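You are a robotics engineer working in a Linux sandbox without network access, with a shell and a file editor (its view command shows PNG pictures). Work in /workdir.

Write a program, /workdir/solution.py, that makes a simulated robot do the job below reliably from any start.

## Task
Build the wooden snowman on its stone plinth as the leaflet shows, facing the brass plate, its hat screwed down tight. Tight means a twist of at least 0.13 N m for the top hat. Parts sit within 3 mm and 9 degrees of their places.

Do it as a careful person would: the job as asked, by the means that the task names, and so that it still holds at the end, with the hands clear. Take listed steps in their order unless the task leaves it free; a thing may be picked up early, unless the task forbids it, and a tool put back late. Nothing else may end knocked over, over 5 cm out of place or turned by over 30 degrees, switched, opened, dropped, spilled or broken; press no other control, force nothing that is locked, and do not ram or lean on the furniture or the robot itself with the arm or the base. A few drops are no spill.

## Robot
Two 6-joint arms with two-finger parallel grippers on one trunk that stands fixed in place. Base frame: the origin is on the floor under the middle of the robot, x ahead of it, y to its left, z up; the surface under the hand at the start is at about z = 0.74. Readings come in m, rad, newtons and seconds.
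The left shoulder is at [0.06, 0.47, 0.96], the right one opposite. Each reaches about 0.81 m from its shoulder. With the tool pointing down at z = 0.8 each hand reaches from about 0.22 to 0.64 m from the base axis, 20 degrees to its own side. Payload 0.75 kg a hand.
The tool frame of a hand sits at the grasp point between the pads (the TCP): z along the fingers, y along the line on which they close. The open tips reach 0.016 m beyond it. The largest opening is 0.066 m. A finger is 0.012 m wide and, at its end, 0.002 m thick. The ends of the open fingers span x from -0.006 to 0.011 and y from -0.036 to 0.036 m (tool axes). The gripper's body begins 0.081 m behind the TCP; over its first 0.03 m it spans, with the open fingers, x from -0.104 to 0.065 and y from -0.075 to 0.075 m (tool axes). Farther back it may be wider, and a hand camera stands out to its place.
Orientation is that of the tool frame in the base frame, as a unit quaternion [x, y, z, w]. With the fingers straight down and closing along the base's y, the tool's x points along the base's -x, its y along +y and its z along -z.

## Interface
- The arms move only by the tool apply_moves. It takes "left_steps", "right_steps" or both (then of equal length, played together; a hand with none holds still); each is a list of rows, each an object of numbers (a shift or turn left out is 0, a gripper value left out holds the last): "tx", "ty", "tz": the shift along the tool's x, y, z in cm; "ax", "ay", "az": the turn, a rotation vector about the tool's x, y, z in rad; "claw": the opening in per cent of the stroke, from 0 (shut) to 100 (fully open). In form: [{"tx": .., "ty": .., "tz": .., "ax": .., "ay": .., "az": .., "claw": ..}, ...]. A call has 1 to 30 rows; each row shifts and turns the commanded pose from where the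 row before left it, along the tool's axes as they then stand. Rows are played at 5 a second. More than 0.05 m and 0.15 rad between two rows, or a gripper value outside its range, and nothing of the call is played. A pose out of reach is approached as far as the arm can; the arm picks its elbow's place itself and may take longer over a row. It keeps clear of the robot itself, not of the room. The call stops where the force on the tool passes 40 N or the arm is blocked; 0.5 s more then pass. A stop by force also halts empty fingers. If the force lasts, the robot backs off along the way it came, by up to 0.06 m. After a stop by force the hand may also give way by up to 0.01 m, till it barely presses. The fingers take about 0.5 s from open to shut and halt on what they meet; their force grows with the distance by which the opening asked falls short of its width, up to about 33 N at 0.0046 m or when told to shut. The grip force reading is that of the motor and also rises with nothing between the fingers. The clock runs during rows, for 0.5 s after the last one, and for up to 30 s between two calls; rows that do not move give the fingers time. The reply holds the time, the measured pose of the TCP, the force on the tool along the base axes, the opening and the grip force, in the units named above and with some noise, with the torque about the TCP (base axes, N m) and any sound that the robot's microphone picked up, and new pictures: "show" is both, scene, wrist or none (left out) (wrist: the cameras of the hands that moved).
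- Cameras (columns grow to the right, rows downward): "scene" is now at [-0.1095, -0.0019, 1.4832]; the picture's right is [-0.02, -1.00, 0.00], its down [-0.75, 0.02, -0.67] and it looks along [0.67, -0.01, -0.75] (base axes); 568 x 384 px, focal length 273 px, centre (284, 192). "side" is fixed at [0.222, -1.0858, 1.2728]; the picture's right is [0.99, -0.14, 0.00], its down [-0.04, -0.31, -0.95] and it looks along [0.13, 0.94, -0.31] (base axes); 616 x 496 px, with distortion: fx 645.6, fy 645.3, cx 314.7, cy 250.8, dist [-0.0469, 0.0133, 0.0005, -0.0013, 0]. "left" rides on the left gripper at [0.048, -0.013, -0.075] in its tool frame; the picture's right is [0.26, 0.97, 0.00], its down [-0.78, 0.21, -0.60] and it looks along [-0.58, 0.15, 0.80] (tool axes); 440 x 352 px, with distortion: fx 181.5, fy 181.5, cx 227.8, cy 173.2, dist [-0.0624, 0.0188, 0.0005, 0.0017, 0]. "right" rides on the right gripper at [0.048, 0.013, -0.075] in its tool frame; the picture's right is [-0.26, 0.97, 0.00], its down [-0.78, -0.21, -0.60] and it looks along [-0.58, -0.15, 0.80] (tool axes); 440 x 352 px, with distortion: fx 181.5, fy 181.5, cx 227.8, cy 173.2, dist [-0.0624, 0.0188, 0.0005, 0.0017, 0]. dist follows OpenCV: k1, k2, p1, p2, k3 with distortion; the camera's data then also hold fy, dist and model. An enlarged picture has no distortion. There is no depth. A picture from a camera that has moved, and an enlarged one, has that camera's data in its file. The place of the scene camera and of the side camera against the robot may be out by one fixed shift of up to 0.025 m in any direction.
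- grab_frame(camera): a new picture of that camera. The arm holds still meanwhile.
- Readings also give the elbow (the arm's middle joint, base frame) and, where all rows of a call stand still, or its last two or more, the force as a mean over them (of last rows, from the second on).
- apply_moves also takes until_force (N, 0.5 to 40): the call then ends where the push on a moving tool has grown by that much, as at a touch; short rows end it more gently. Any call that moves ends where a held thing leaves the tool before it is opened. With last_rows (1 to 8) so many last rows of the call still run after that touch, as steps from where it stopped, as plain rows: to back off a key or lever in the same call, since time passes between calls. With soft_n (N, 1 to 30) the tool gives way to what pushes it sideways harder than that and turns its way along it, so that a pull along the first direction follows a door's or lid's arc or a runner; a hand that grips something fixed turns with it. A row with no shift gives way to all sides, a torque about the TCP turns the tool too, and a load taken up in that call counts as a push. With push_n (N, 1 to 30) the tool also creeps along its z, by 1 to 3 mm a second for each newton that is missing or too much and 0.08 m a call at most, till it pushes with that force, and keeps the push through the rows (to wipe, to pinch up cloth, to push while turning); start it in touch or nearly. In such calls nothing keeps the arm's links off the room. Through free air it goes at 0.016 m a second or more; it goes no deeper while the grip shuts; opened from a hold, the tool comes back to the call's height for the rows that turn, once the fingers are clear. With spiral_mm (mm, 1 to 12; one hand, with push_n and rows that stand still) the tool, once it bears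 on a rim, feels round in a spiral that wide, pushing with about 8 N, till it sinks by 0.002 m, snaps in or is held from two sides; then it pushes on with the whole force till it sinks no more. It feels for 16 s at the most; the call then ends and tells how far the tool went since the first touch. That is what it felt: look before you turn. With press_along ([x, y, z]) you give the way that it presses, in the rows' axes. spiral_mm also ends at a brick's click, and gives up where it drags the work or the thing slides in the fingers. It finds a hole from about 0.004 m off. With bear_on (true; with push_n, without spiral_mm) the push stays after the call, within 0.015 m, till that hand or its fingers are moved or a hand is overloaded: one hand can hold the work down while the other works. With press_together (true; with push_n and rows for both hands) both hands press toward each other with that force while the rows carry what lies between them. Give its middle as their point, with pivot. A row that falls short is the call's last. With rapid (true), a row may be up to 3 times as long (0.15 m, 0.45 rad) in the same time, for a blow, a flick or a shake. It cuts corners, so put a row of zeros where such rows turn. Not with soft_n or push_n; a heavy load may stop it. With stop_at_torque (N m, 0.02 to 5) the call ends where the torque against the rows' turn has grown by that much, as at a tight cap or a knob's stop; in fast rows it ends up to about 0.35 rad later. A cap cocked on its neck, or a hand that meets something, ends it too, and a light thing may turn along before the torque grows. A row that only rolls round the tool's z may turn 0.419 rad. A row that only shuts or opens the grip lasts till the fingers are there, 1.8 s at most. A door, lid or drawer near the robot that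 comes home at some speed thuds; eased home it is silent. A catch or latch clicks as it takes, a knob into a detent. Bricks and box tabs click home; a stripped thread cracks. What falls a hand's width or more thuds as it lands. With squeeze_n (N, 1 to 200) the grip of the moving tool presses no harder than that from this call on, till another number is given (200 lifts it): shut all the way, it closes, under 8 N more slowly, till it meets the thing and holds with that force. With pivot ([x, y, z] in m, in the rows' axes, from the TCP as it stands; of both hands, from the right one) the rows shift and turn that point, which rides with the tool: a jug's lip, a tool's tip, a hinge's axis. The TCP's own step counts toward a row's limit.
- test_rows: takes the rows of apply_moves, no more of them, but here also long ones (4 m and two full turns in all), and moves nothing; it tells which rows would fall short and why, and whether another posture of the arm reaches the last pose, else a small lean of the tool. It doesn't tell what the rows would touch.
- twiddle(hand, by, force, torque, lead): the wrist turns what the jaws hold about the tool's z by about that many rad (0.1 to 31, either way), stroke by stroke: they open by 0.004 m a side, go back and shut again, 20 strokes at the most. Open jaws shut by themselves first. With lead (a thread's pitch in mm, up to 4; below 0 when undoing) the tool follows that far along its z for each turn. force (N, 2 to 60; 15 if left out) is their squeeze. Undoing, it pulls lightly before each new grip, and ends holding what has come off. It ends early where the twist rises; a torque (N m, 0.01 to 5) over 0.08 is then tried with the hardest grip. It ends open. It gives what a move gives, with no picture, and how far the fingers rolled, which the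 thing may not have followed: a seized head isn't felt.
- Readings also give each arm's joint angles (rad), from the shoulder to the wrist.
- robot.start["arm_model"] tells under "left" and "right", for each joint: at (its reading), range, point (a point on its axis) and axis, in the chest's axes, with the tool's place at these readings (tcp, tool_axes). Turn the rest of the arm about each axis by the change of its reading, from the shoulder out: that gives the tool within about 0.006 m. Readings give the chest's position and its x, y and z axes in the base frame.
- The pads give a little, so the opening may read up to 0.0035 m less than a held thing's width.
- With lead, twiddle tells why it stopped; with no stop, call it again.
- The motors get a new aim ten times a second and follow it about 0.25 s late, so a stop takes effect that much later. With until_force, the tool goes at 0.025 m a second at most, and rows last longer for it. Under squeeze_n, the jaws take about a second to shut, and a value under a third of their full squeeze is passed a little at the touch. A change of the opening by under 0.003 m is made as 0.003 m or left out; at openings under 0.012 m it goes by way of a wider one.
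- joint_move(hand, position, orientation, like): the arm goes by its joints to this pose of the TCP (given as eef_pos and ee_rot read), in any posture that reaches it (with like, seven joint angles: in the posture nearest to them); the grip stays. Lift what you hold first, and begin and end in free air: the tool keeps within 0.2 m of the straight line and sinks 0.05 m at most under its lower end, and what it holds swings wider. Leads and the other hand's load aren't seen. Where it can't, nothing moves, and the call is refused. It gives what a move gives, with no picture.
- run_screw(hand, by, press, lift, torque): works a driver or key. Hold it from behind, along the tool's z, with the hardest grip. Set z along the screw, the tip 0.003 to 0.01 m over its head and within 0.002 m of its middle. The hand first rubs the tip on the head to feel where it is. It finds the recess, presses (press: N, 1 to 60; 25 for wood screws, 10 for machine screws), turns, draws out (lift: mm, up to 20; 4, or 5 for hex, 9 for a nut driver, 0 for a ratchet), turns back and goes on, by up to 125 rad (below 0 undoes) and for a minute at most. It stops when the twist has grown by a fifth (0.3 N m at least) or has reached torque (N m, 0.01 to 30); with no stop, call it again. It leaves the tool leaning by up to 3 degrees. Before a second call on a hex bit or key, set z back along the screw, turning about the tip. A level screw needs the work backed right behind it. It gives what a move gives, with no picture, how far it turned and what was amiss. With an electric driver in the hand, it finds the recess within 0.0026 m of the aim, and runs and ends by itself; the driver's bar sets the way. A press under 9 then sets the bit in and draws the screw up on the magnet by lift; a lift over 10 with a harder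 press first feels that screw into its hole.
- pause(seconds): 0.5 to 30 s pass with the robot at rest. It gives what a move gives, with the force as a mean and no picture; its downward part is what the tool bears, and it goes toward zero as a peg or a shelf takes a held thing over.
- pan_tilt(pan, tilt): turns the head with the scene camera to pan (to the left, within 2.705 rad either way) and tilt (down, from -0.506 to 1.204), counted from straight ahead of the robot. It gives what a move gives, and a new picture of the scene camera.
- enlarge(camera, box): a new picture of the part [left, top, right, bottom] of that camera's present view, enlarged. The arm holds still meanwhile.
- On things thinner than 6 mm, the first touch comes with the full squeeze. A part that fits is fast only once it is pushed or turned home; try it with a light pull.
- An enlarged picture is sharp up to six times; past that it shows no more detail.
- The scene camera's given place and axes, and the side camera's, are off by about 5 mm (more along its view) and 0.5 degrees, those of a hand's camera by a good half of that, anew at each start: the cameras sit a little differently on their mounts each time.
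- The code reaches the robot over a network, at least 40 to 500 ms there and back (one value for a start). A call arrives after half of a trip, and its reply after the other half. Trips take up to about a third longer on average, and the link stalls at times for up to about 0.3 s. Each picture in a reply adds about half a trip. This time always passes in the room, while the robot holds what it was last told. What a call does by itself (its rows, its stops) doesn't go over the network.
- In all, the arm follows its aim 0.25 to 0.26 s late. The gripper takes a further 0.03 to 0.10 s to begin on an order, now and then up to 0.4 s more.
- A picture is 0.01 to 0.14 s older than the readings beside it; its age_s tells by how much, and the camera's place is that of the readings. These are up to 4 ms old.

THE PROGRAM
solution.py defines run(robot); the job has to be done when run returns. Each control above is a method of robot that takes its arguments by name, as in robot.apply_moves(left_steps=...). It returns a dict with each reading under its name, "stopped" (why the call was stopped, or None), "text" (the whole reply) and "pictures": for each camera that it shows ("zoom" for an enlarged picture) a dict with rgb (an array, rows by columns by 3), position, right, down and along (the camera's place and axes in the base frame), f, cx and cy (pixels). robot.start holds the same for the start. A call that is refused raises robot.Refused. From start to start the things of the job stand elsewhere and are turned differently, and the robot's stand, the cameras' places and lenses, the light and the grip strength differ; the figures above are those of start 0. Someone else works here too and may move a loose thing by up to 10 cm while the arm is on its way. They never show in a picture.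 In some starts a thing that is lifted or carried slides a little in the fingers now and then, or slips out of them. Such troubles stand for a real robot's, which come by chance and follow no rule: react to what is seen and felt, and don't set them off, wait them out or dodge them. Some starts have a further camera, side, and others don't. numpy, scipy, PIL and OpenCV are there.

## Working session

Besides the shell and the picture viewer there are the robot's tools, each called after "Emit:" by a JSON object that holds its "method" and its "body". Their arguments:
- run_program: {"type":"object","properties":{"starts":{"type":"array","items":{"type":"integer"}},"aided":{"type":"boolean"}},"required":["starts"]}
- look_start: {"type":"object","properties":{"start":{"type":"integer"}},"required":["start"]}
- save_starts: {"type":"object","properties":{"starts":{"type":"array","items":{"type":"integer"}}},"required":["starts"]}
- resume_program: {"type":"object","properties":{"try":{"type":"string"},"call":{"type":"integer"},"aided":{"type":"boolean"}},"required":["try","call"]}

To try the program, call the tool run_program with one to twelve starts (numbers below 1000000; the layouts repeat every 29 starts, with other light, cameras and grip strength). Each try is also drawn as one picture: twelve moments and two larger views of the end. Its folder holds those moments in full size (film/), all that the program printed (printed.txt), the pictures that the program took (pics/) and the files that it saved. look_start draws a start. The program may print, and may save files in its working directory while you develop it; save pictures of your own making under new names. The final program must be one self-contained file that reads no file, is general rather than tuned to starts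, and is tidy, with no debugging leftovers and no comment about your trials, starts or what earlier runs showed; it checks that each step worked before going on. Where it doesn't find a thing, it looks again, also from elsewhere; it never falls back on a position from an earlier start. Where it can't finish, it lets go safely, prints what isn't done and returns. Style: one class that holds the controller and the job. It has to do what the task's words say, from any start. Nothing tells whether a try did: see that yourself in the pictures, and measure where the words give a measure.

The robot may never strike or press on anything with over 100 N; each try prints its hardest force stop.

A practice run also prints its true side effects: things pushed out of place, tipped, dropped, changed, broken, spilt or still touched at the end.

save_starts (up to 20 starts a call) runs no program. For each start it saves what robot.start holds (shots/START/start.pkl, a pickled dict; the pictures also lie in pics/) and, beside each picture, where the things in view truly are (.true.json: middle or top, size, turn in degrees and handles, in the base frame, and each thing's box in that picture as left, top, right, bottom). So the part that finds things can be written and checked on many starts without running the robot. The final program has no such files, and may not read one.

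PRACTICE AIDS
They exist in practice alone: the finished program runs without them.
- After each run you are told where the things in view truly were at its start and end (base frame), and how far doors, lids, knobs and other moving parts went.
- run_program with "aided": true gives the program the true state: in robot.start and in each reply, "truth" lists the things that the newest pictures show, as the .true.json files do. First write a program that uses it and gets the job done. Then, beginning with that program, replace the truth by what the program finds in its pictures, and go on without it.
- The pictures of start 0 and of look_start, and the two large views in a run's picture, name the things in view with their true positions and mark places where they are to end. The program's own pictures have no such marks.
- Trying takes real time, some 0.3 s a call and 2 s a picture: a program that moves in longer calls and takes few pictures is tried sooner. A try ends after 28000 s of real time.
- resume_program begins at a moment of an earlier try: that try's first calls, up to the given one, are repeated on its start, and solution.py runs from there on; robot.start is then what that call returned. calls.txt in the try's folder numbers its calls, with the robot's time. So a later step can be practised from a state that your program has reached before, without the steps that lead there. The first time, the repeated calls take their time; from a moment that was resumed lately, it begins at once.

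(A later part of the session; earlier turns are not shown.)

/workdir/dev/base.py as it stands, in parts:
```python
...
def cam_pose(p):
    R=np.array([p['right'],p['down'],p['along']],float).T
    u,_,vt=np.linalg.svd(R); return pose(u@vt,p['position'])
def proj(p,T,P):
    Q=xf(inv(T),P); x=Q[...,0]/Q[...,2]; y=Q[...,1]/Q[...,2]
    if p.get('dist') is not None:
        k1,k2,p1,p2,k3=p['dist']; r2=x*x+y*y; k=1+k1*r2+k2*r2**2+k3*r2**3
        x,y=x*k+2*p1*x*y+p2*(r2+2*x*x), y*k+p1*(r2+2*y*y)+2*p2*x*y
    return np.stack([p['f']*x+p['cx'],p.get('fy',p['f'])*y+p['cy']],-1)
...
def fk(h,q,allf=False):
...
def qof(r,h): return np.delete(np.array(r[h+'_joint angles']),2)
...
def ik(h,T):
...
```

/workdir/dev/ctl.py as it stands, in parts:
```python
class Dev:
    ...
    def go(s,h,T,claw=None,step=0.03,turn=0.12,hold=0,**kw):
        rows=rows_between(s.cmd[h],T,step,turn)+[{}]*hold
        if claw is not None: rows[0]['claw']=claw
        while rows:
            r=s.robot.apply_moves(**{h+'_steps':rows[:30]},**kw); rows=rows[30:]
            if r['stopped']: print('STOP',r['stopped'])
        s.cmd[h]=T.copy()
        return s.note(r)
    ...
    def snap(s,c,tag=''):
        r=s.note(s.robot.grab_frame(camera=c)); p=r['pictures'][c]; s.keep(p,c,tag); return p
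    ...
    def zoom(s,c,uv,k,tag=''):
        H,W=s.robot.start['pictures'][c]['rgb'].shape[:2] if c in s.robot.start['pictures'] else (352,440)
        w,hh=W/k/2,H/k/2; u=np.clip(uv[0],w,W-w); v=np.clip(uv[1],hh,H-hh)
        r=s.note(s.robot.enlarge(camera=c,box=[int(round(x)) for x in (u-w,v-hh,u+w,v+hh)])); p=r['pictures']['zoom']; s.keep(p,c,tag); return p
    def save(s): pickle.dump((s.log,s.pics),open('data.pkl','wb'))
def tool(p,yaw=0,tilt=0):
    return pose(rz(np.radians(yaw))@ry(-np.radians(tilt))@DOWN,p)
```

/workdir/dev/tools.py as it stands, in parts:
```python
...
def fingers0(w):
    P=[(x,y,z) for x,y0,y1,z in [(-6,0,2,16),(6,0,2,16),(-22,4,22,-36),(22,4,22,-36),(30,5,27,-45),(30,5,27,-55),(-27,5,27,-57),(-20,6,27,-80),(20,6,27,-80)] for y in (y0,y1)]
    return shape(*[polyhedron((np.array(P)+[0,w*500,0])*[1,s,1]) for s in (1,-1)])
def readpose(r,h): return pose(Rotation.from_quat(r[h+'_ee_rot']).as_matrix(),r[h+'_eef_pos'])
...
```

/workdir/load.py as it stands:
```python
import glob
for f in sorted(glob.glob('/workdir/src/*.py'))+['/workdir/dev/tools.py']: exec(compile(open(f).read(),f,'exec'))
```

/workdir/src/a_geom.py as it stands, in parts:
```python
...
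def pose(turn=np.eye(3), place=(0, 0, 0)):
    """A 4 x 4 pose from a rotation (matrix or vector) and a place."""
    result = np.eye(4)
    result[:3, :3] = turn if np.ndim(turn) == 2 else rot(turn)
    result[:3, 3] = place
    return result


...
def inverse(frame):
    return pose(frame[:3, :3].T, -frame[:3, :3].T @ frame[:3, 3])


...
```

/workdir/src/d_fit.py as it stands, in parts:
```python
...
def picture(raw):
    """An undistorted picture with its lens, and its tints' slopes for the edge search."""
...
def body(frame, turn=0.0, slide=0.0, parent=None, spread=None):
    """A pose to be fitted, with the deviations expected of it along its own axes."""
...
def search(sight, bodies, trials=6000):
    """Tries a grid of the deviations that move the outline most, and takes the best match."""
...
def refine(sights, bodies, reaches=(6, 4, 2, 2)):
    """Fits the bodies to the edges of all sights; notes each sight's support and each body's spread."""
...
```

View /workdir/m.png

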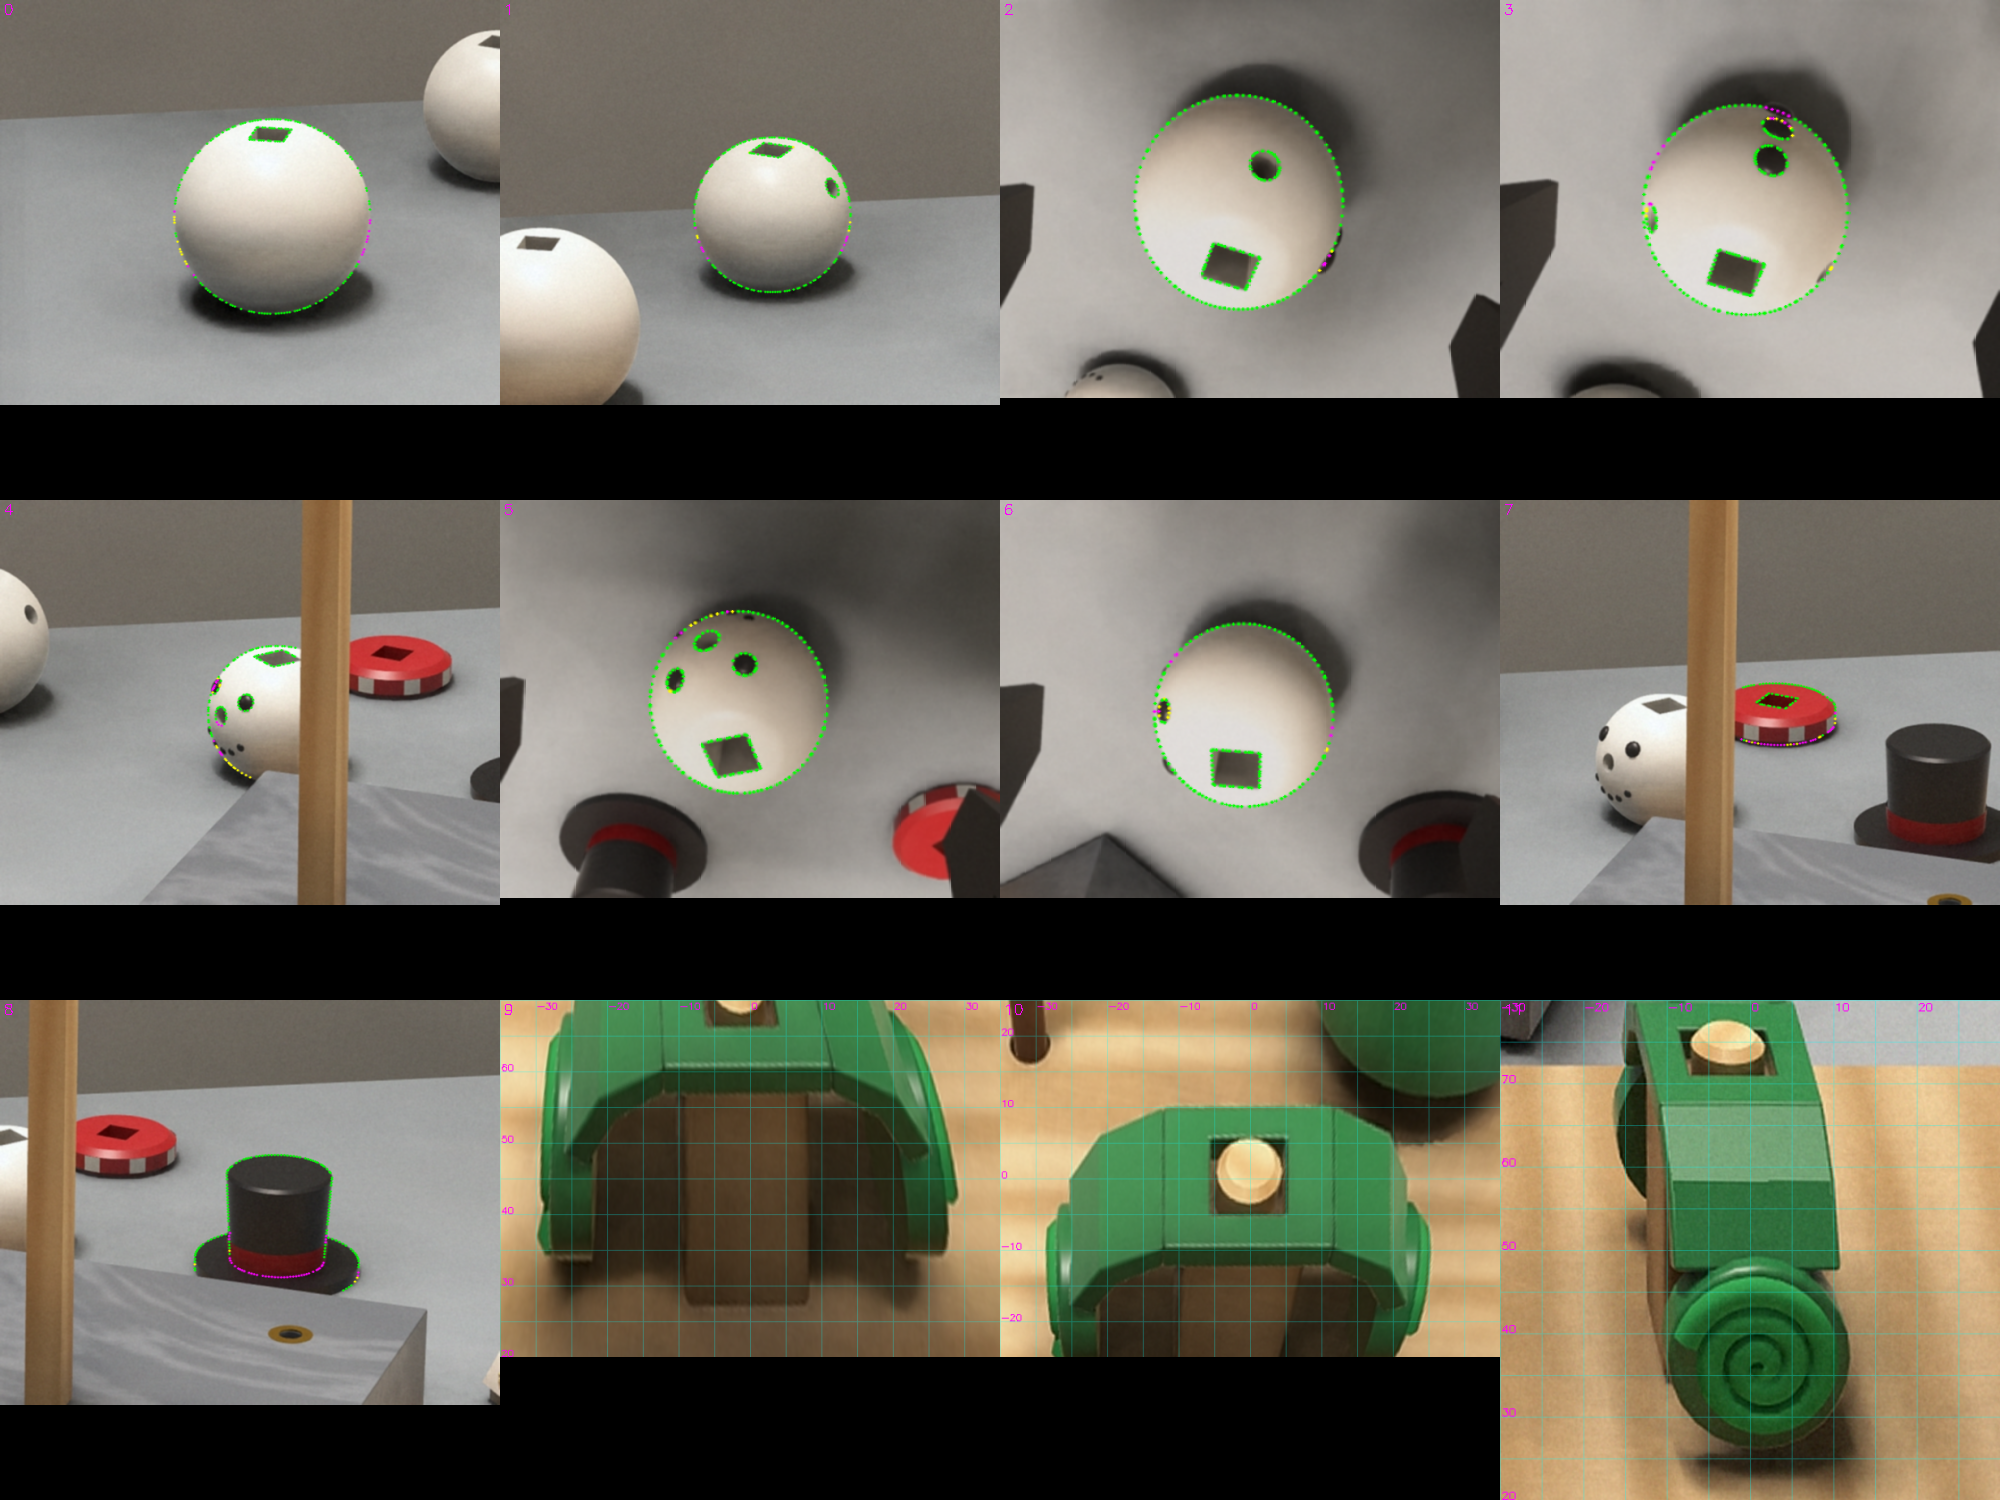

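```bash
cd /workdir; cat > dev/e5.py <<'E'
def run(robot):
    d=Dev(robot); tr=d.truth
    P=np.array(tr['stone plinth']['centre']); P[2]=0.80
    d.go('right',tool([0.3,-0.3,1.05]))
    T=tool(P+(-0.05,0.08,0.13),-55,20); d.go('left',T,hold=8); p=d.snap('left'); uv=proj(p,cam_pose(p),P+[0,0,0.02])
    q0=ik('left',T)[0]; print(q0)
    for j in range(6):
        for k in (1,2,3,4,3,2,1,0,-1,-2,-1,0):
            q=q0.copy(); q[j]+=k*0.008
            d.go('left',fk('left',q),hold=5); d.zoom('left',uv,1.6,f'j{j}')
    d.save()
E
cat dev/base.py dev/ctl.py dev/e5.py > solution.py
```

```text
(no output)
```

Emit:
{"method": "run_program", "body": {"starts": [2], "aided": true}}

```text
start 2: the program ran to its end; ended at 159 s after 147 calls; force stops 0; side effects: none; picture: runs/009_start2/film.png
truly, at the start (base frame, m): stone plinth middle [0.405, 0.121, 0.834], turned -94.0 degrees; large snowball middle [0.275, 0.191, 0.766], turned -101.0 degrees; buttoned snowball middle [0.369, 0.37, 0.762], turned 13.0 degrees; snowman head middle [0.474, 0.282, 0.758], turned 48.0 degrees; scarf ring middle [0.372, 0.294, 0.744], turned -160.0 degrees; earmuff band middle [0.362, -0.137, 0.783], turned -95.0 degrees; carrot nose middle [0.235, -0.092, 0.788], turned -95.0 degrees; mitten arm middle [0.314, -0.098, 0.784], turned -95.0 degrees; mitten arm middle [0.308, -0.168, 0.784], turned -95.0 degrees; toy broom middle [0.416, -0.108, 0.806], turned -95.0 degrees; tall fir tree middle [0.413, -0.177, 0.798], turned -95.0 degrees; top hat middle [0.54, 0.183, 0.756], turned -75.0 degrees; trimmings block middle [0.336, -0.135, 0.771], turned -95.0 degrees; leaflet middle [0.707, 0.136, 0.873], turned -92.0 degrees
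truly, at the end (base frame, m): stone plinth middle [0.405, 0.121, 0.834], turned -94.0 degrees; large snowball middle [0.275, 0.191, 0.766], turned -101.0 degrees; buttoned snowball middle [0.369, 0.37, 0.762], turned 13.0 degrees; snowman head middle [0.474, 0.282, 0.758], turned 48.0 degrees; scarf ring middle [0.372, 0.294, 0.744], turned -160.0 degrees; earmuff band middle [0.362, -0.137, 0.783], turned -95.0 degrees; carrot nose middle [0.235, -0.092, 0.788], turned -95.0 degrees; mitten arm middle [0.314, -0.098, 0.784], turned -95.0 degrees; mitten arm middle [0.308, -0.168, 0.784], turned -95.0 degrees; toy broom middle [0.416, -0.108, 0.806], turned -95.0 degrees; tall fir tree middle [0.413, -0.177, 0.798], turned -95.0 degrees; top hat middle [0.54, 0.183, 0.756], turned -75.0 degrees; trimmings block middle [0.336, -0.135, 0.771], turned -95.0 degrees; leaflet middle [0.707, 0.136, 0.873], turned -92.0 degrees; big white pom-pom middle [0.53, -0.457, 0.778], turned -90.0 degrees; big green pom-pom middle [0.53, -0.523, 0.778], turned -90.0 degrees
[ 0.6944  0.0278  2.0305  0.1321  0.7499 -0.3471]
```

```bash
cd /workdir; R=$(ls -d runs/* | tail -1); echo $R; cat > t10.py <<E
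exec(open('load.py').read())
sys.path.insert(0,'dev'); import base
log,pics=pickle.load(open('$R/data.pkl','rb'))
PL=body(pose(Z*-94*DEG,[.405,.121,.74])); rows=[]; err=np.eye(4)
M=pose(np.radians([-31.2,-23.95,72.42]),[0.0482,-0.0128,-0.0747])
for n,p in enumerate(pics[1:]):
    pic=picture(p); H=pic.told@inverse(M)
    hand=body(H@err,2.5*DEG,5*MM); cam=body(M,parent=hand)
    s=Record(pic=pic,camera=cam,body=PL,shape=SHAPES['plinth'],screens=[(hand,fingers0(.066),3*MM)])
    search(s,[hand]); refine([s],[hand],(8,6,4,2,2)); err=inverse(H)@hand.frame
    ik=lambda T: base.ik('left',T)[0]
    rows.append(np.r_[ik(p['cmd']['left']),base.qof(p['r'],'left'),ik(readpose(p['r'],'left')),ik(H),ik(hand.frame),s.support])
A=np.array(rows); np.save('ident.npy',A)
np.set_printoptions(precision=1,suppress=True,linewidth=200)
for j in range(6):
    B=A[12*j:12*j+12]; q0=A[11,j]; print('joint',j)
    for nm,o in (('cmd',0),('qread',6),('eef',12),('camtold',18),('true',24)): print(f'  {nm:8s}',(B[:,o+j]-q0)*1000)
print('true-read mean',(A[:,24:30]-A[:,6:12]).mean(0)*1000,'sd',(A[:,24:30]-A[:,6:12]).std(0)*1000, A[:,-1].min())
E
python3 t10.py
```

```text
runs/009_start2
joint 0
  cmd      [  8.  16.  24.  32.  24.  16.   8.   0.  -8. -16.  -8.   0.]
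  qread    [  7.6  14.6  24.6  31.6  28.6  19.6  12.6   5.6  -3.4 -10.4  -6.4   0.6]
  eef      [  7.2  13.2  26.   32.2  27.9  20.4  11.2   5.6  -2.  -12.2  -6.7  -0. ]
  camtold  [ 9.3 15.2 26.2 32.8 29.8 21.9 13.4  8.2 -0.5 -8.5 -4.9  2. ]
  true     [16.  22.6 33.2 40.6 36.9 29.  20.4 14.8  5.9 -1.8  1.8  8.9]
joint 1
  cmd      [  8.  16.  24.  32.  24.  16.   8.   0.  -8. -16.  -8.   0.]
  qread    [ 9.2  9.2 12.2 17.2 17.2 17.2 17.2 16.2  9.2 -1.8 -1.8 -1.8]
  eef      [ 8.8  7.9 12.6 16.8 17.  18.1 16.  15.8  9.1 -0.1 -0.4 -0.6]
  camtold  [ 7.   7.1 10.8 15.1 15.7 15.6 15.4 14.   7.5 -2.8 -3.4 -4.4]
  true     [21.1 21.4 26.  30.  29.9 30.1 29.5 29.1 21.9 12.1 11.4 11.2]
joint 2
  cmd      [  8.  16.  24.  32.  24.  16.   8.   0.  -8. -16.  -8.   0.]
  qread    [ 2.5  9.5 22.5 30.5 30.5 25.5 15.5  9.5 -0.5 -7.5 -9.5 -4.5]
  eef      [ 3.7  9.  21.7 29.3 31.8 26.8 15.1  9.4  0.9 -8.4 -9.9 -3.4]
  camtold  [ 4.5  9.8 22.2 31.2 30.8 27.7 17.1 10.9  1.5 -7.9 -8.1 -2. ]
  true     [ -6.    1.   12.4  21.8  22.9  15.8   5.9   0.8  -8.5 -17.8 -17.3 -12.2]
joint 3
  cmd      [  8.  16.  24.  32.  24.  16.   8.   0.  -8. -16.  -8.   0.]
  qread    [  3.9  10.9  17.9  28.9  17.9  17.9   5.9  -8.1 -15.1 -17.1 -17.1 -12.1]
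  eef      [  2.7  11.2  17.9  29.6  18.4  20.7   6.6  -7.8 -12.5 -17.8 -17.7  -9.9]
  camtold  [  4.3  11.8  19.5  30.3  19.6  20.    8.1  -6.1 -13.4 -15.6 -15.4 -10.2]
  true     [-44.3 -37.1 -29.  -17.8 -30.1 -29.2 -41.7 -55.5 -62.8 -64.4 -64.7 -58.6]
joint 4
  cmd      [  8.  16.  24.  32.  24.  16.   8.   0.  -8. -16.  -8.   0.]
  qread    [ 2.1 20.1 20.1 28.1 27.1 14.1 13.1  0.1  0.1 -9.9 -9.9 -2.9]
  eef      [  0.6  20.3  19.9  30.1  27.1  12.3  11.5  -0.6   0.2 -10.5 -10.9  -5.9]
  camtold  [ 2.9 20.5 20.5 29.1 26.3 14.5 12.7  0.9  0.6 -9.4 -9.8 -3.7]
  true     [ 4.4 22.9 23.4 33.6 28.  17.3 14.7  2.7  1.9 -7.3 -8.4 -0.2]
joint 5
  cmd      [  8.  16.  24.  32.  24.  16.   8.   0.  -8. -16.  -8.   0.]
  qread    [ 14.1  15.1  22.1  31.1  31.1  26.1  14.1  -1.9  -3.9 -17.9 -12.9  -6.9]
  eef      [ 15.8  13.6  22.5  29.6  27.5  25.3  13.7  -1.8  -0.1 -14.5 -12.6  -5.7]
  camtold  [ 13.   14.8  23.4  31.7  32.   24.7  13.7  -1.   -2.7 -16.8 -11.2  -6. ]
  true     [-18.9 -18.6 -10.3  -2.2  -2.6  -7.2 -19.6 -34.6 -36.2 -50.  -44.9 -40. ]
true-read mean [  8.2  12.9  -9.  -47.7   2.4 -33.2] sd [0.5 0.4 0.8 0.7 1.  0.8] 0.8942307692307693
```

```bash
cd /workdir; ls; ls src dev runs; wc -l src/*.py dev/*.py load.py
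```

```text
b0.pkl
dev
ident.npy
load.py
m.png
m2.png
mont.py
pics
runs
shots
side0.pkl
solution.py
src
start0
t1.py
t10.py
t2.py
t3.py
t4.py
t5.py
t6.py
t7.py
t8.py
t9.py
dev:
base.py
ctl.py
e1.py
e2.py
e3.py
e4.py
e5.py
rect.py
tools.py

runs:
002_start0
003_start0
004_start2
005_start2
006_start2
007_start0
008_start0
009_start2

src:
a_geom.py
b_shapes.py
c_parts.py
d_fit.py
   75 src/a_geom.py
  114 src/b_shapes.py
   41 src/c_parts.py
  172 src/d_fit.py
   57 dev/base.py
   36 dev/ctl.py
   22 dev/e1.py
   16 dev/e2.py
   14 dev/e3.py
   24 dev/e4.py
   11 dev/e5.py
   16 dev/rect.py
   82 dev/tools.py
    2 load.py
  682 total
```

```bash
cd /workdir; cat src/a_geom.py src/b_shapes.py src/c_parts.py
```

```text
"""Builds the wooden snowman on its stone plinth, as the leaflet shows.

The joints' readings are degrees off, so every grip and every fit is steered by sight: the
outlines of measured shapes are laid over the pictures of the hand cameras and the head camera.
"""
from types import SimpleNamespace as Record

import cv2
import numpy as np
from scipy.spatial import ConvexHull
from scipy.spatial.transform import Rotation

MM = 1e-3
DEG = np.pi / 180
X, Y, Z = np.eye(3)


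# ---------------------------------------------------------------- poses

def rot(vector):
    return cv2.Rodrigues(np.asarray(vector, float))[0]


def rotvec(matrix):
    return Rotation.from_matrix(matrix[:3, :3]).as_rotvec()


def pose(turn=np.eye(3), place=(0, 0, 0)):
    """A 4 x 4 pose from a rotation (matrix or vector) and a place."""
    result = np.eye(4)
    result[:3, :3] = turn if np.ndim(turn) == 2 else rot(turn)
    result[:3, 3] = place
    return result


def shift(vector):
    return pose(place=vector)


def inverse(frame):
    return pose(frame[:3, :3].T, -frame[:3, :3].T @ frame[:3, 3])


def carry(frame, points):
    return np.asarray(points, float) @ frame[:3, :3].T + frame[:3, 3]


def unit(vectors):
    vectors = np.asarray(vectors, float)
    return vectors / np.maximum(np.linalg.norm(vectors, axis=-1, keepdims=True), 1e-12)


def twist(start, end):
    """Turn and shift from one pose to another, in the axes of the first."""
    step = inverse(start) @ end
    return np.r_[rotvec(step), step[:3, 3]]


def moved(frame, step):
    return frame @ pose(step[:3], step[3:])


def swing(start, end):
    """The least rotation vector that turns one direction into another."""
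    axis = np.cross(start, end)
    return unit(axis) * np.arctan2(np.linalg.norm(axis), np.dot(start, end))


def heading(frame):
    return np.arctan2(frame[1, 0], frame[0, 0])


def wrap(angle, period=2 * np.pi):
    return (angle + period / 2) % period - period / 2


# ---------------------------------------------------------------- shapes (given in mm)
# A shape is a list of pieces. A piece has edge samples (point, two normals, kind, tint), which
# give its outline from any eye, and convex solids (planes), which hide things and must be missed.

RIM, CREASE, MARK = range(3)
TINTS = {'any': (.33, .34, .33), 'dark': (-.33, -.34, -.33), 'pale': (.33, .34, .33),
         'wood': (.9, .1, -1), 'red': (.9, -.7, -.2), 'green': (-.8, 1, -.2)}
TINT_NAMES = list(TINTS)


def edge_samples(points, first, second, kind, tint):
    points, first, second = (a.reshape(-1, 3) for a in np.broadcast_arrays(points, first, second))
    if tint is None:
        return np.zeros((0, 11))
    return np.c_[points * MM, first, second, np.tile([kind, TINT_NAMES.index(tint)], (len(points), 1))]


def solid(corners):
    corners = np.reshape(corners, (-1, 3)) * MM
    planes = np.unique(ConvexHull(corners).equations.round(6), axis=0)
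    middle = (corners.min(0) + corners.max(0)) / 2
    return Record(planes=planes, middle=middle, radius=np.linalg.norm(corners - middle, axis=1).max())


def between(start, end, spacing):
    count = max(1, round(np.linalg.norm(np.subtract(end, start)) / spacing))
    return start + np.subtract(end, start) * ((np.arange(count) + .5) / count)[:, None]


def polyhedron(corners, tint=None, creases=None, spacing=1.0):
    corners = np.reshape(corners, (-1, 3)).astype(float)
    hull, rows = ConvexHull(corners), [np.zeros((0, 11))]
    for face, neighbours in enumerate(hull.neighbors):
        for other in neighbours[neighbours > face]:
            first, second = hull.equations[[face, other], :3]
            if first @ second < .999:
                points = between(*corners[np.intersect1d(*hull.simplices[[face, other]])], spacing)
                rows += [edge_samples(points, first, second, RIM, tint),
                         edge_samples(points, first, second, CREASE, creases)]
    return Record(edges=np.vstack(rows), solids=[solid(corners)])


def cuboid(xs, ys, zs):
    return [(x, y, z) for x in xs for y in ys for z in zs]


def spokes(count, phase=0.0):
    angles = (np.arange(count) + phase) * 2 * np.pi / count
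    return np.c_[np.cos(angles), np.sin(angles), np.zeros(count)]


def turned(profile, tint=None, spacing=1.0, sectors=96):
    """A convex body of revolution about z; its profile (radius, height) runs upward."""
    profile = np.array([(0, profile[0][1]), *profile, (0, profile[-1][1])], float)
    normals = unit(np.diff(profile, axis=0)[:, ::-1] * (1, -1))

    def spin(pairs, phase=0.0, count=sectors):
        pairs = np.reshape(pairs, (-1, 1, 2))
        return pairs[..., :1] * spokes(count, phase) + pairs[..., 1:] * Z

    rows = [edge_samples(spin(profile[1:-1]), spin(normals[:-1]), spin(normals[1:]), RIM, tint)]
    for low, high, normal in zip(profile[1:-2], profile[2:-1], normals[1:-1]):
        rows.append(edge_samples(spin(between(low, high, spacing)), spin(normal, -.5), spin(normal, .5), RIM, tint))
    coarse = profile[1:-1:1 + len(profile) // 12]
    return Record(edges=np.vstack(rows), solids=[solid(spin(np.vstack([coarse, profile[-2]]), count=16))])


def ball(radius, half_height):
    top = np.arcsin(half_height / radius)
    angles = np.linspace(-top, top, 37)
    return turned(np.c_[np.cos(angles), np.sin(angles)] * radius, 'any', spacing=5)


def spot(middle, normal, radius, tint):
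    """A round mark or mouth on a surface."""
    outward = spokes(32) @ rot(swing(Z, unit(normal)) + 1e-9).T
    return Record(edges=edge_samples(middle + radius * outward, unit(normal), outward, MARK, tint), solids=[])


def patch(corners, normal, tint, spacing=.7):
    """A mark or mouth with straight sides on a flat surface."""
    corners, rows = np.array(corners, float), []
    for start, end in zip(corners, np.roll(corners, 1, axis=0)):
        outward = unit(np.cross(end - start, normal))
        outward *= np.sign(outward @ (start - corners.mean(0)))
        rows.append(edge_samples(between(start, end, spacing), np.array(normal, float), outward, MARK, tint))
    return Record(edges=np.vstack(rows), solids=[])


def bore(height, tint='dark', half=5.4):
    """The mouth of a square hole in a level face."""
    return patch([(half * x, half * y, height) for x, y in ((1, 1), (1, -1), (-1, -1), (-1, 1))],
                 Z * np.sign(height), tint)


def bearing(azimuth, elevation):
    """A direction from the snowman's front (-y) toward its +x side, and upward, in degrees."""
    return rot(Z * azimuth * DEG) @ rot(-X * elevation * DEG) @ -Y


def placed(piece, frame):
    edges = piece.edges.copy()
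    edges[:, :9] = (edges[:, :9].reshape(-1, 3) @ frame[:3, :3].T).reshape(-1, 9)
    edges[:, :3] += frame[:3, 3]
    return Record(edges=edges, solids=[
        Record(planes=s.planes @ inverse(frame), middle=carry(frame, s.middle), radius=s.radius)
        for s in piece.solids])


def shape(*pieces):
    edges = np.vstack([piece.edges for piece in pieces])
    return Record(edges=edges, solids=[s for piece in pieces for s in piece.solids])


ARM_RISE = 25
SOCKET = np.array([68, -34, 30])
POST = np.array([0, 14, 0])
SHAPES = {
    'plinth': shape(
        polyhedron(cuboid((-100, 100), (-65, 65), (0, 30)), 'any', 'any', 2.5),
        polyhedron(np.array(cuboid((-5, 5), (-5, 5), (30, 171)) + cuboid((-3, 3), (-3, 3), (174,))) + POST, 'wood'),
        placed(turned([(2.5, 174), (2.5, 188)]), shift(POST * MM)),
        *[spot(SOCKET * (side, 1, 1), Z, radius, tint)
          for side in (-1, 1) for radius, tint in ((3, "dark"), (6.3, "wood"))],
        patch([(-45, -65.5, 6), (45, -65.5, 6), (45, -65.5, 24), (-45, -65.5, 24)], -Y, 'wood', 2)),
    'block': shape(
        polyhedron(cuboid((-65, 65), (-110, 110), (0, 24)), 'wood', 'any', 2.5),
        polyhedron(cuboid((-45, -25), (-93, -73), (24, 62)), 'any')),
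    'large': shape(ball(29, 26), bore(26), bore(-26)),
    'buttoned': shape(
        ball(24.5, 21.5), bore(21.5), bore(-21.5),
        *[spot(24.25 * bearing(90 * side, ARM_RISE), bearing(90 * side, ARM_RISE), 3.5, 'dark') for side in (-1, 1)],
        *[spot(24.5 * bearing(0, rise), bearing(0, rise), 3.2, 'dark') for rise in (-22, 0, 22)]),
    'head': shape(
        ball(21, 18), bore(18), bore(-18), spot(20.75 * -Y, -Y, 3.2, 'dark'),
        *[spot(21 * bearing(22 * side, 22), bearing(22 * side, 22), 2.2, 'dark') for side in (-1, 1)]),
    'scarf': shape(turned([(17, -4.5), (19, -2.8), (19, 2.8), (17, 4.5)], 'red'), bore(4.5, 'any'), bore(-4.5, 'any')),
    'hat': shape(turned([(25, 0), (25, 4)], 'dark'), turned([(15, 4), (16, 31), (15, 32)], 'dark')),
    'arm': shape(
        turned([(2.2, 0), (3, 1), (3, 36.5)], 'dark'), turned([(5.8, 36.5), (5.8, 41.5)]),
        turned([(5, 41.5), (7.2, 47), (7.2, 57), (5.5, 62), (2.5, 64)], 'red')),
    'nose': shape(
        turned([(2, 0), (2.7, 1), (2.7, 10)], 'dark'),
        turned([(6.2, 10), (6.5, 12), (6, 24), (1.7, 42)], 'red')),
    'broom': shape(
        turned([(2.2, 0), (3, 1), (3, 83)], 'dark'),
        turned([(6, 83), (6.6, 93), (10.5, 119)], 'wood')),
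    'tree': shape(
        turned([(2.2, 0), (3, 1), (3, 15)], 'dark'), turned([(6, 15), (6, 23)], 'dark'),
        turned([(19, 23), (21, 25), (21, 33), (14, 48)], 'green'),
        turned([(14.5, 48), (16.3, 50), (16.3, 58), (10, 72)], 'green'),
        turned([(10.5, 72), (11.7, 74), (11.7, 81), (1.2, 99)], 'green')),
}
```

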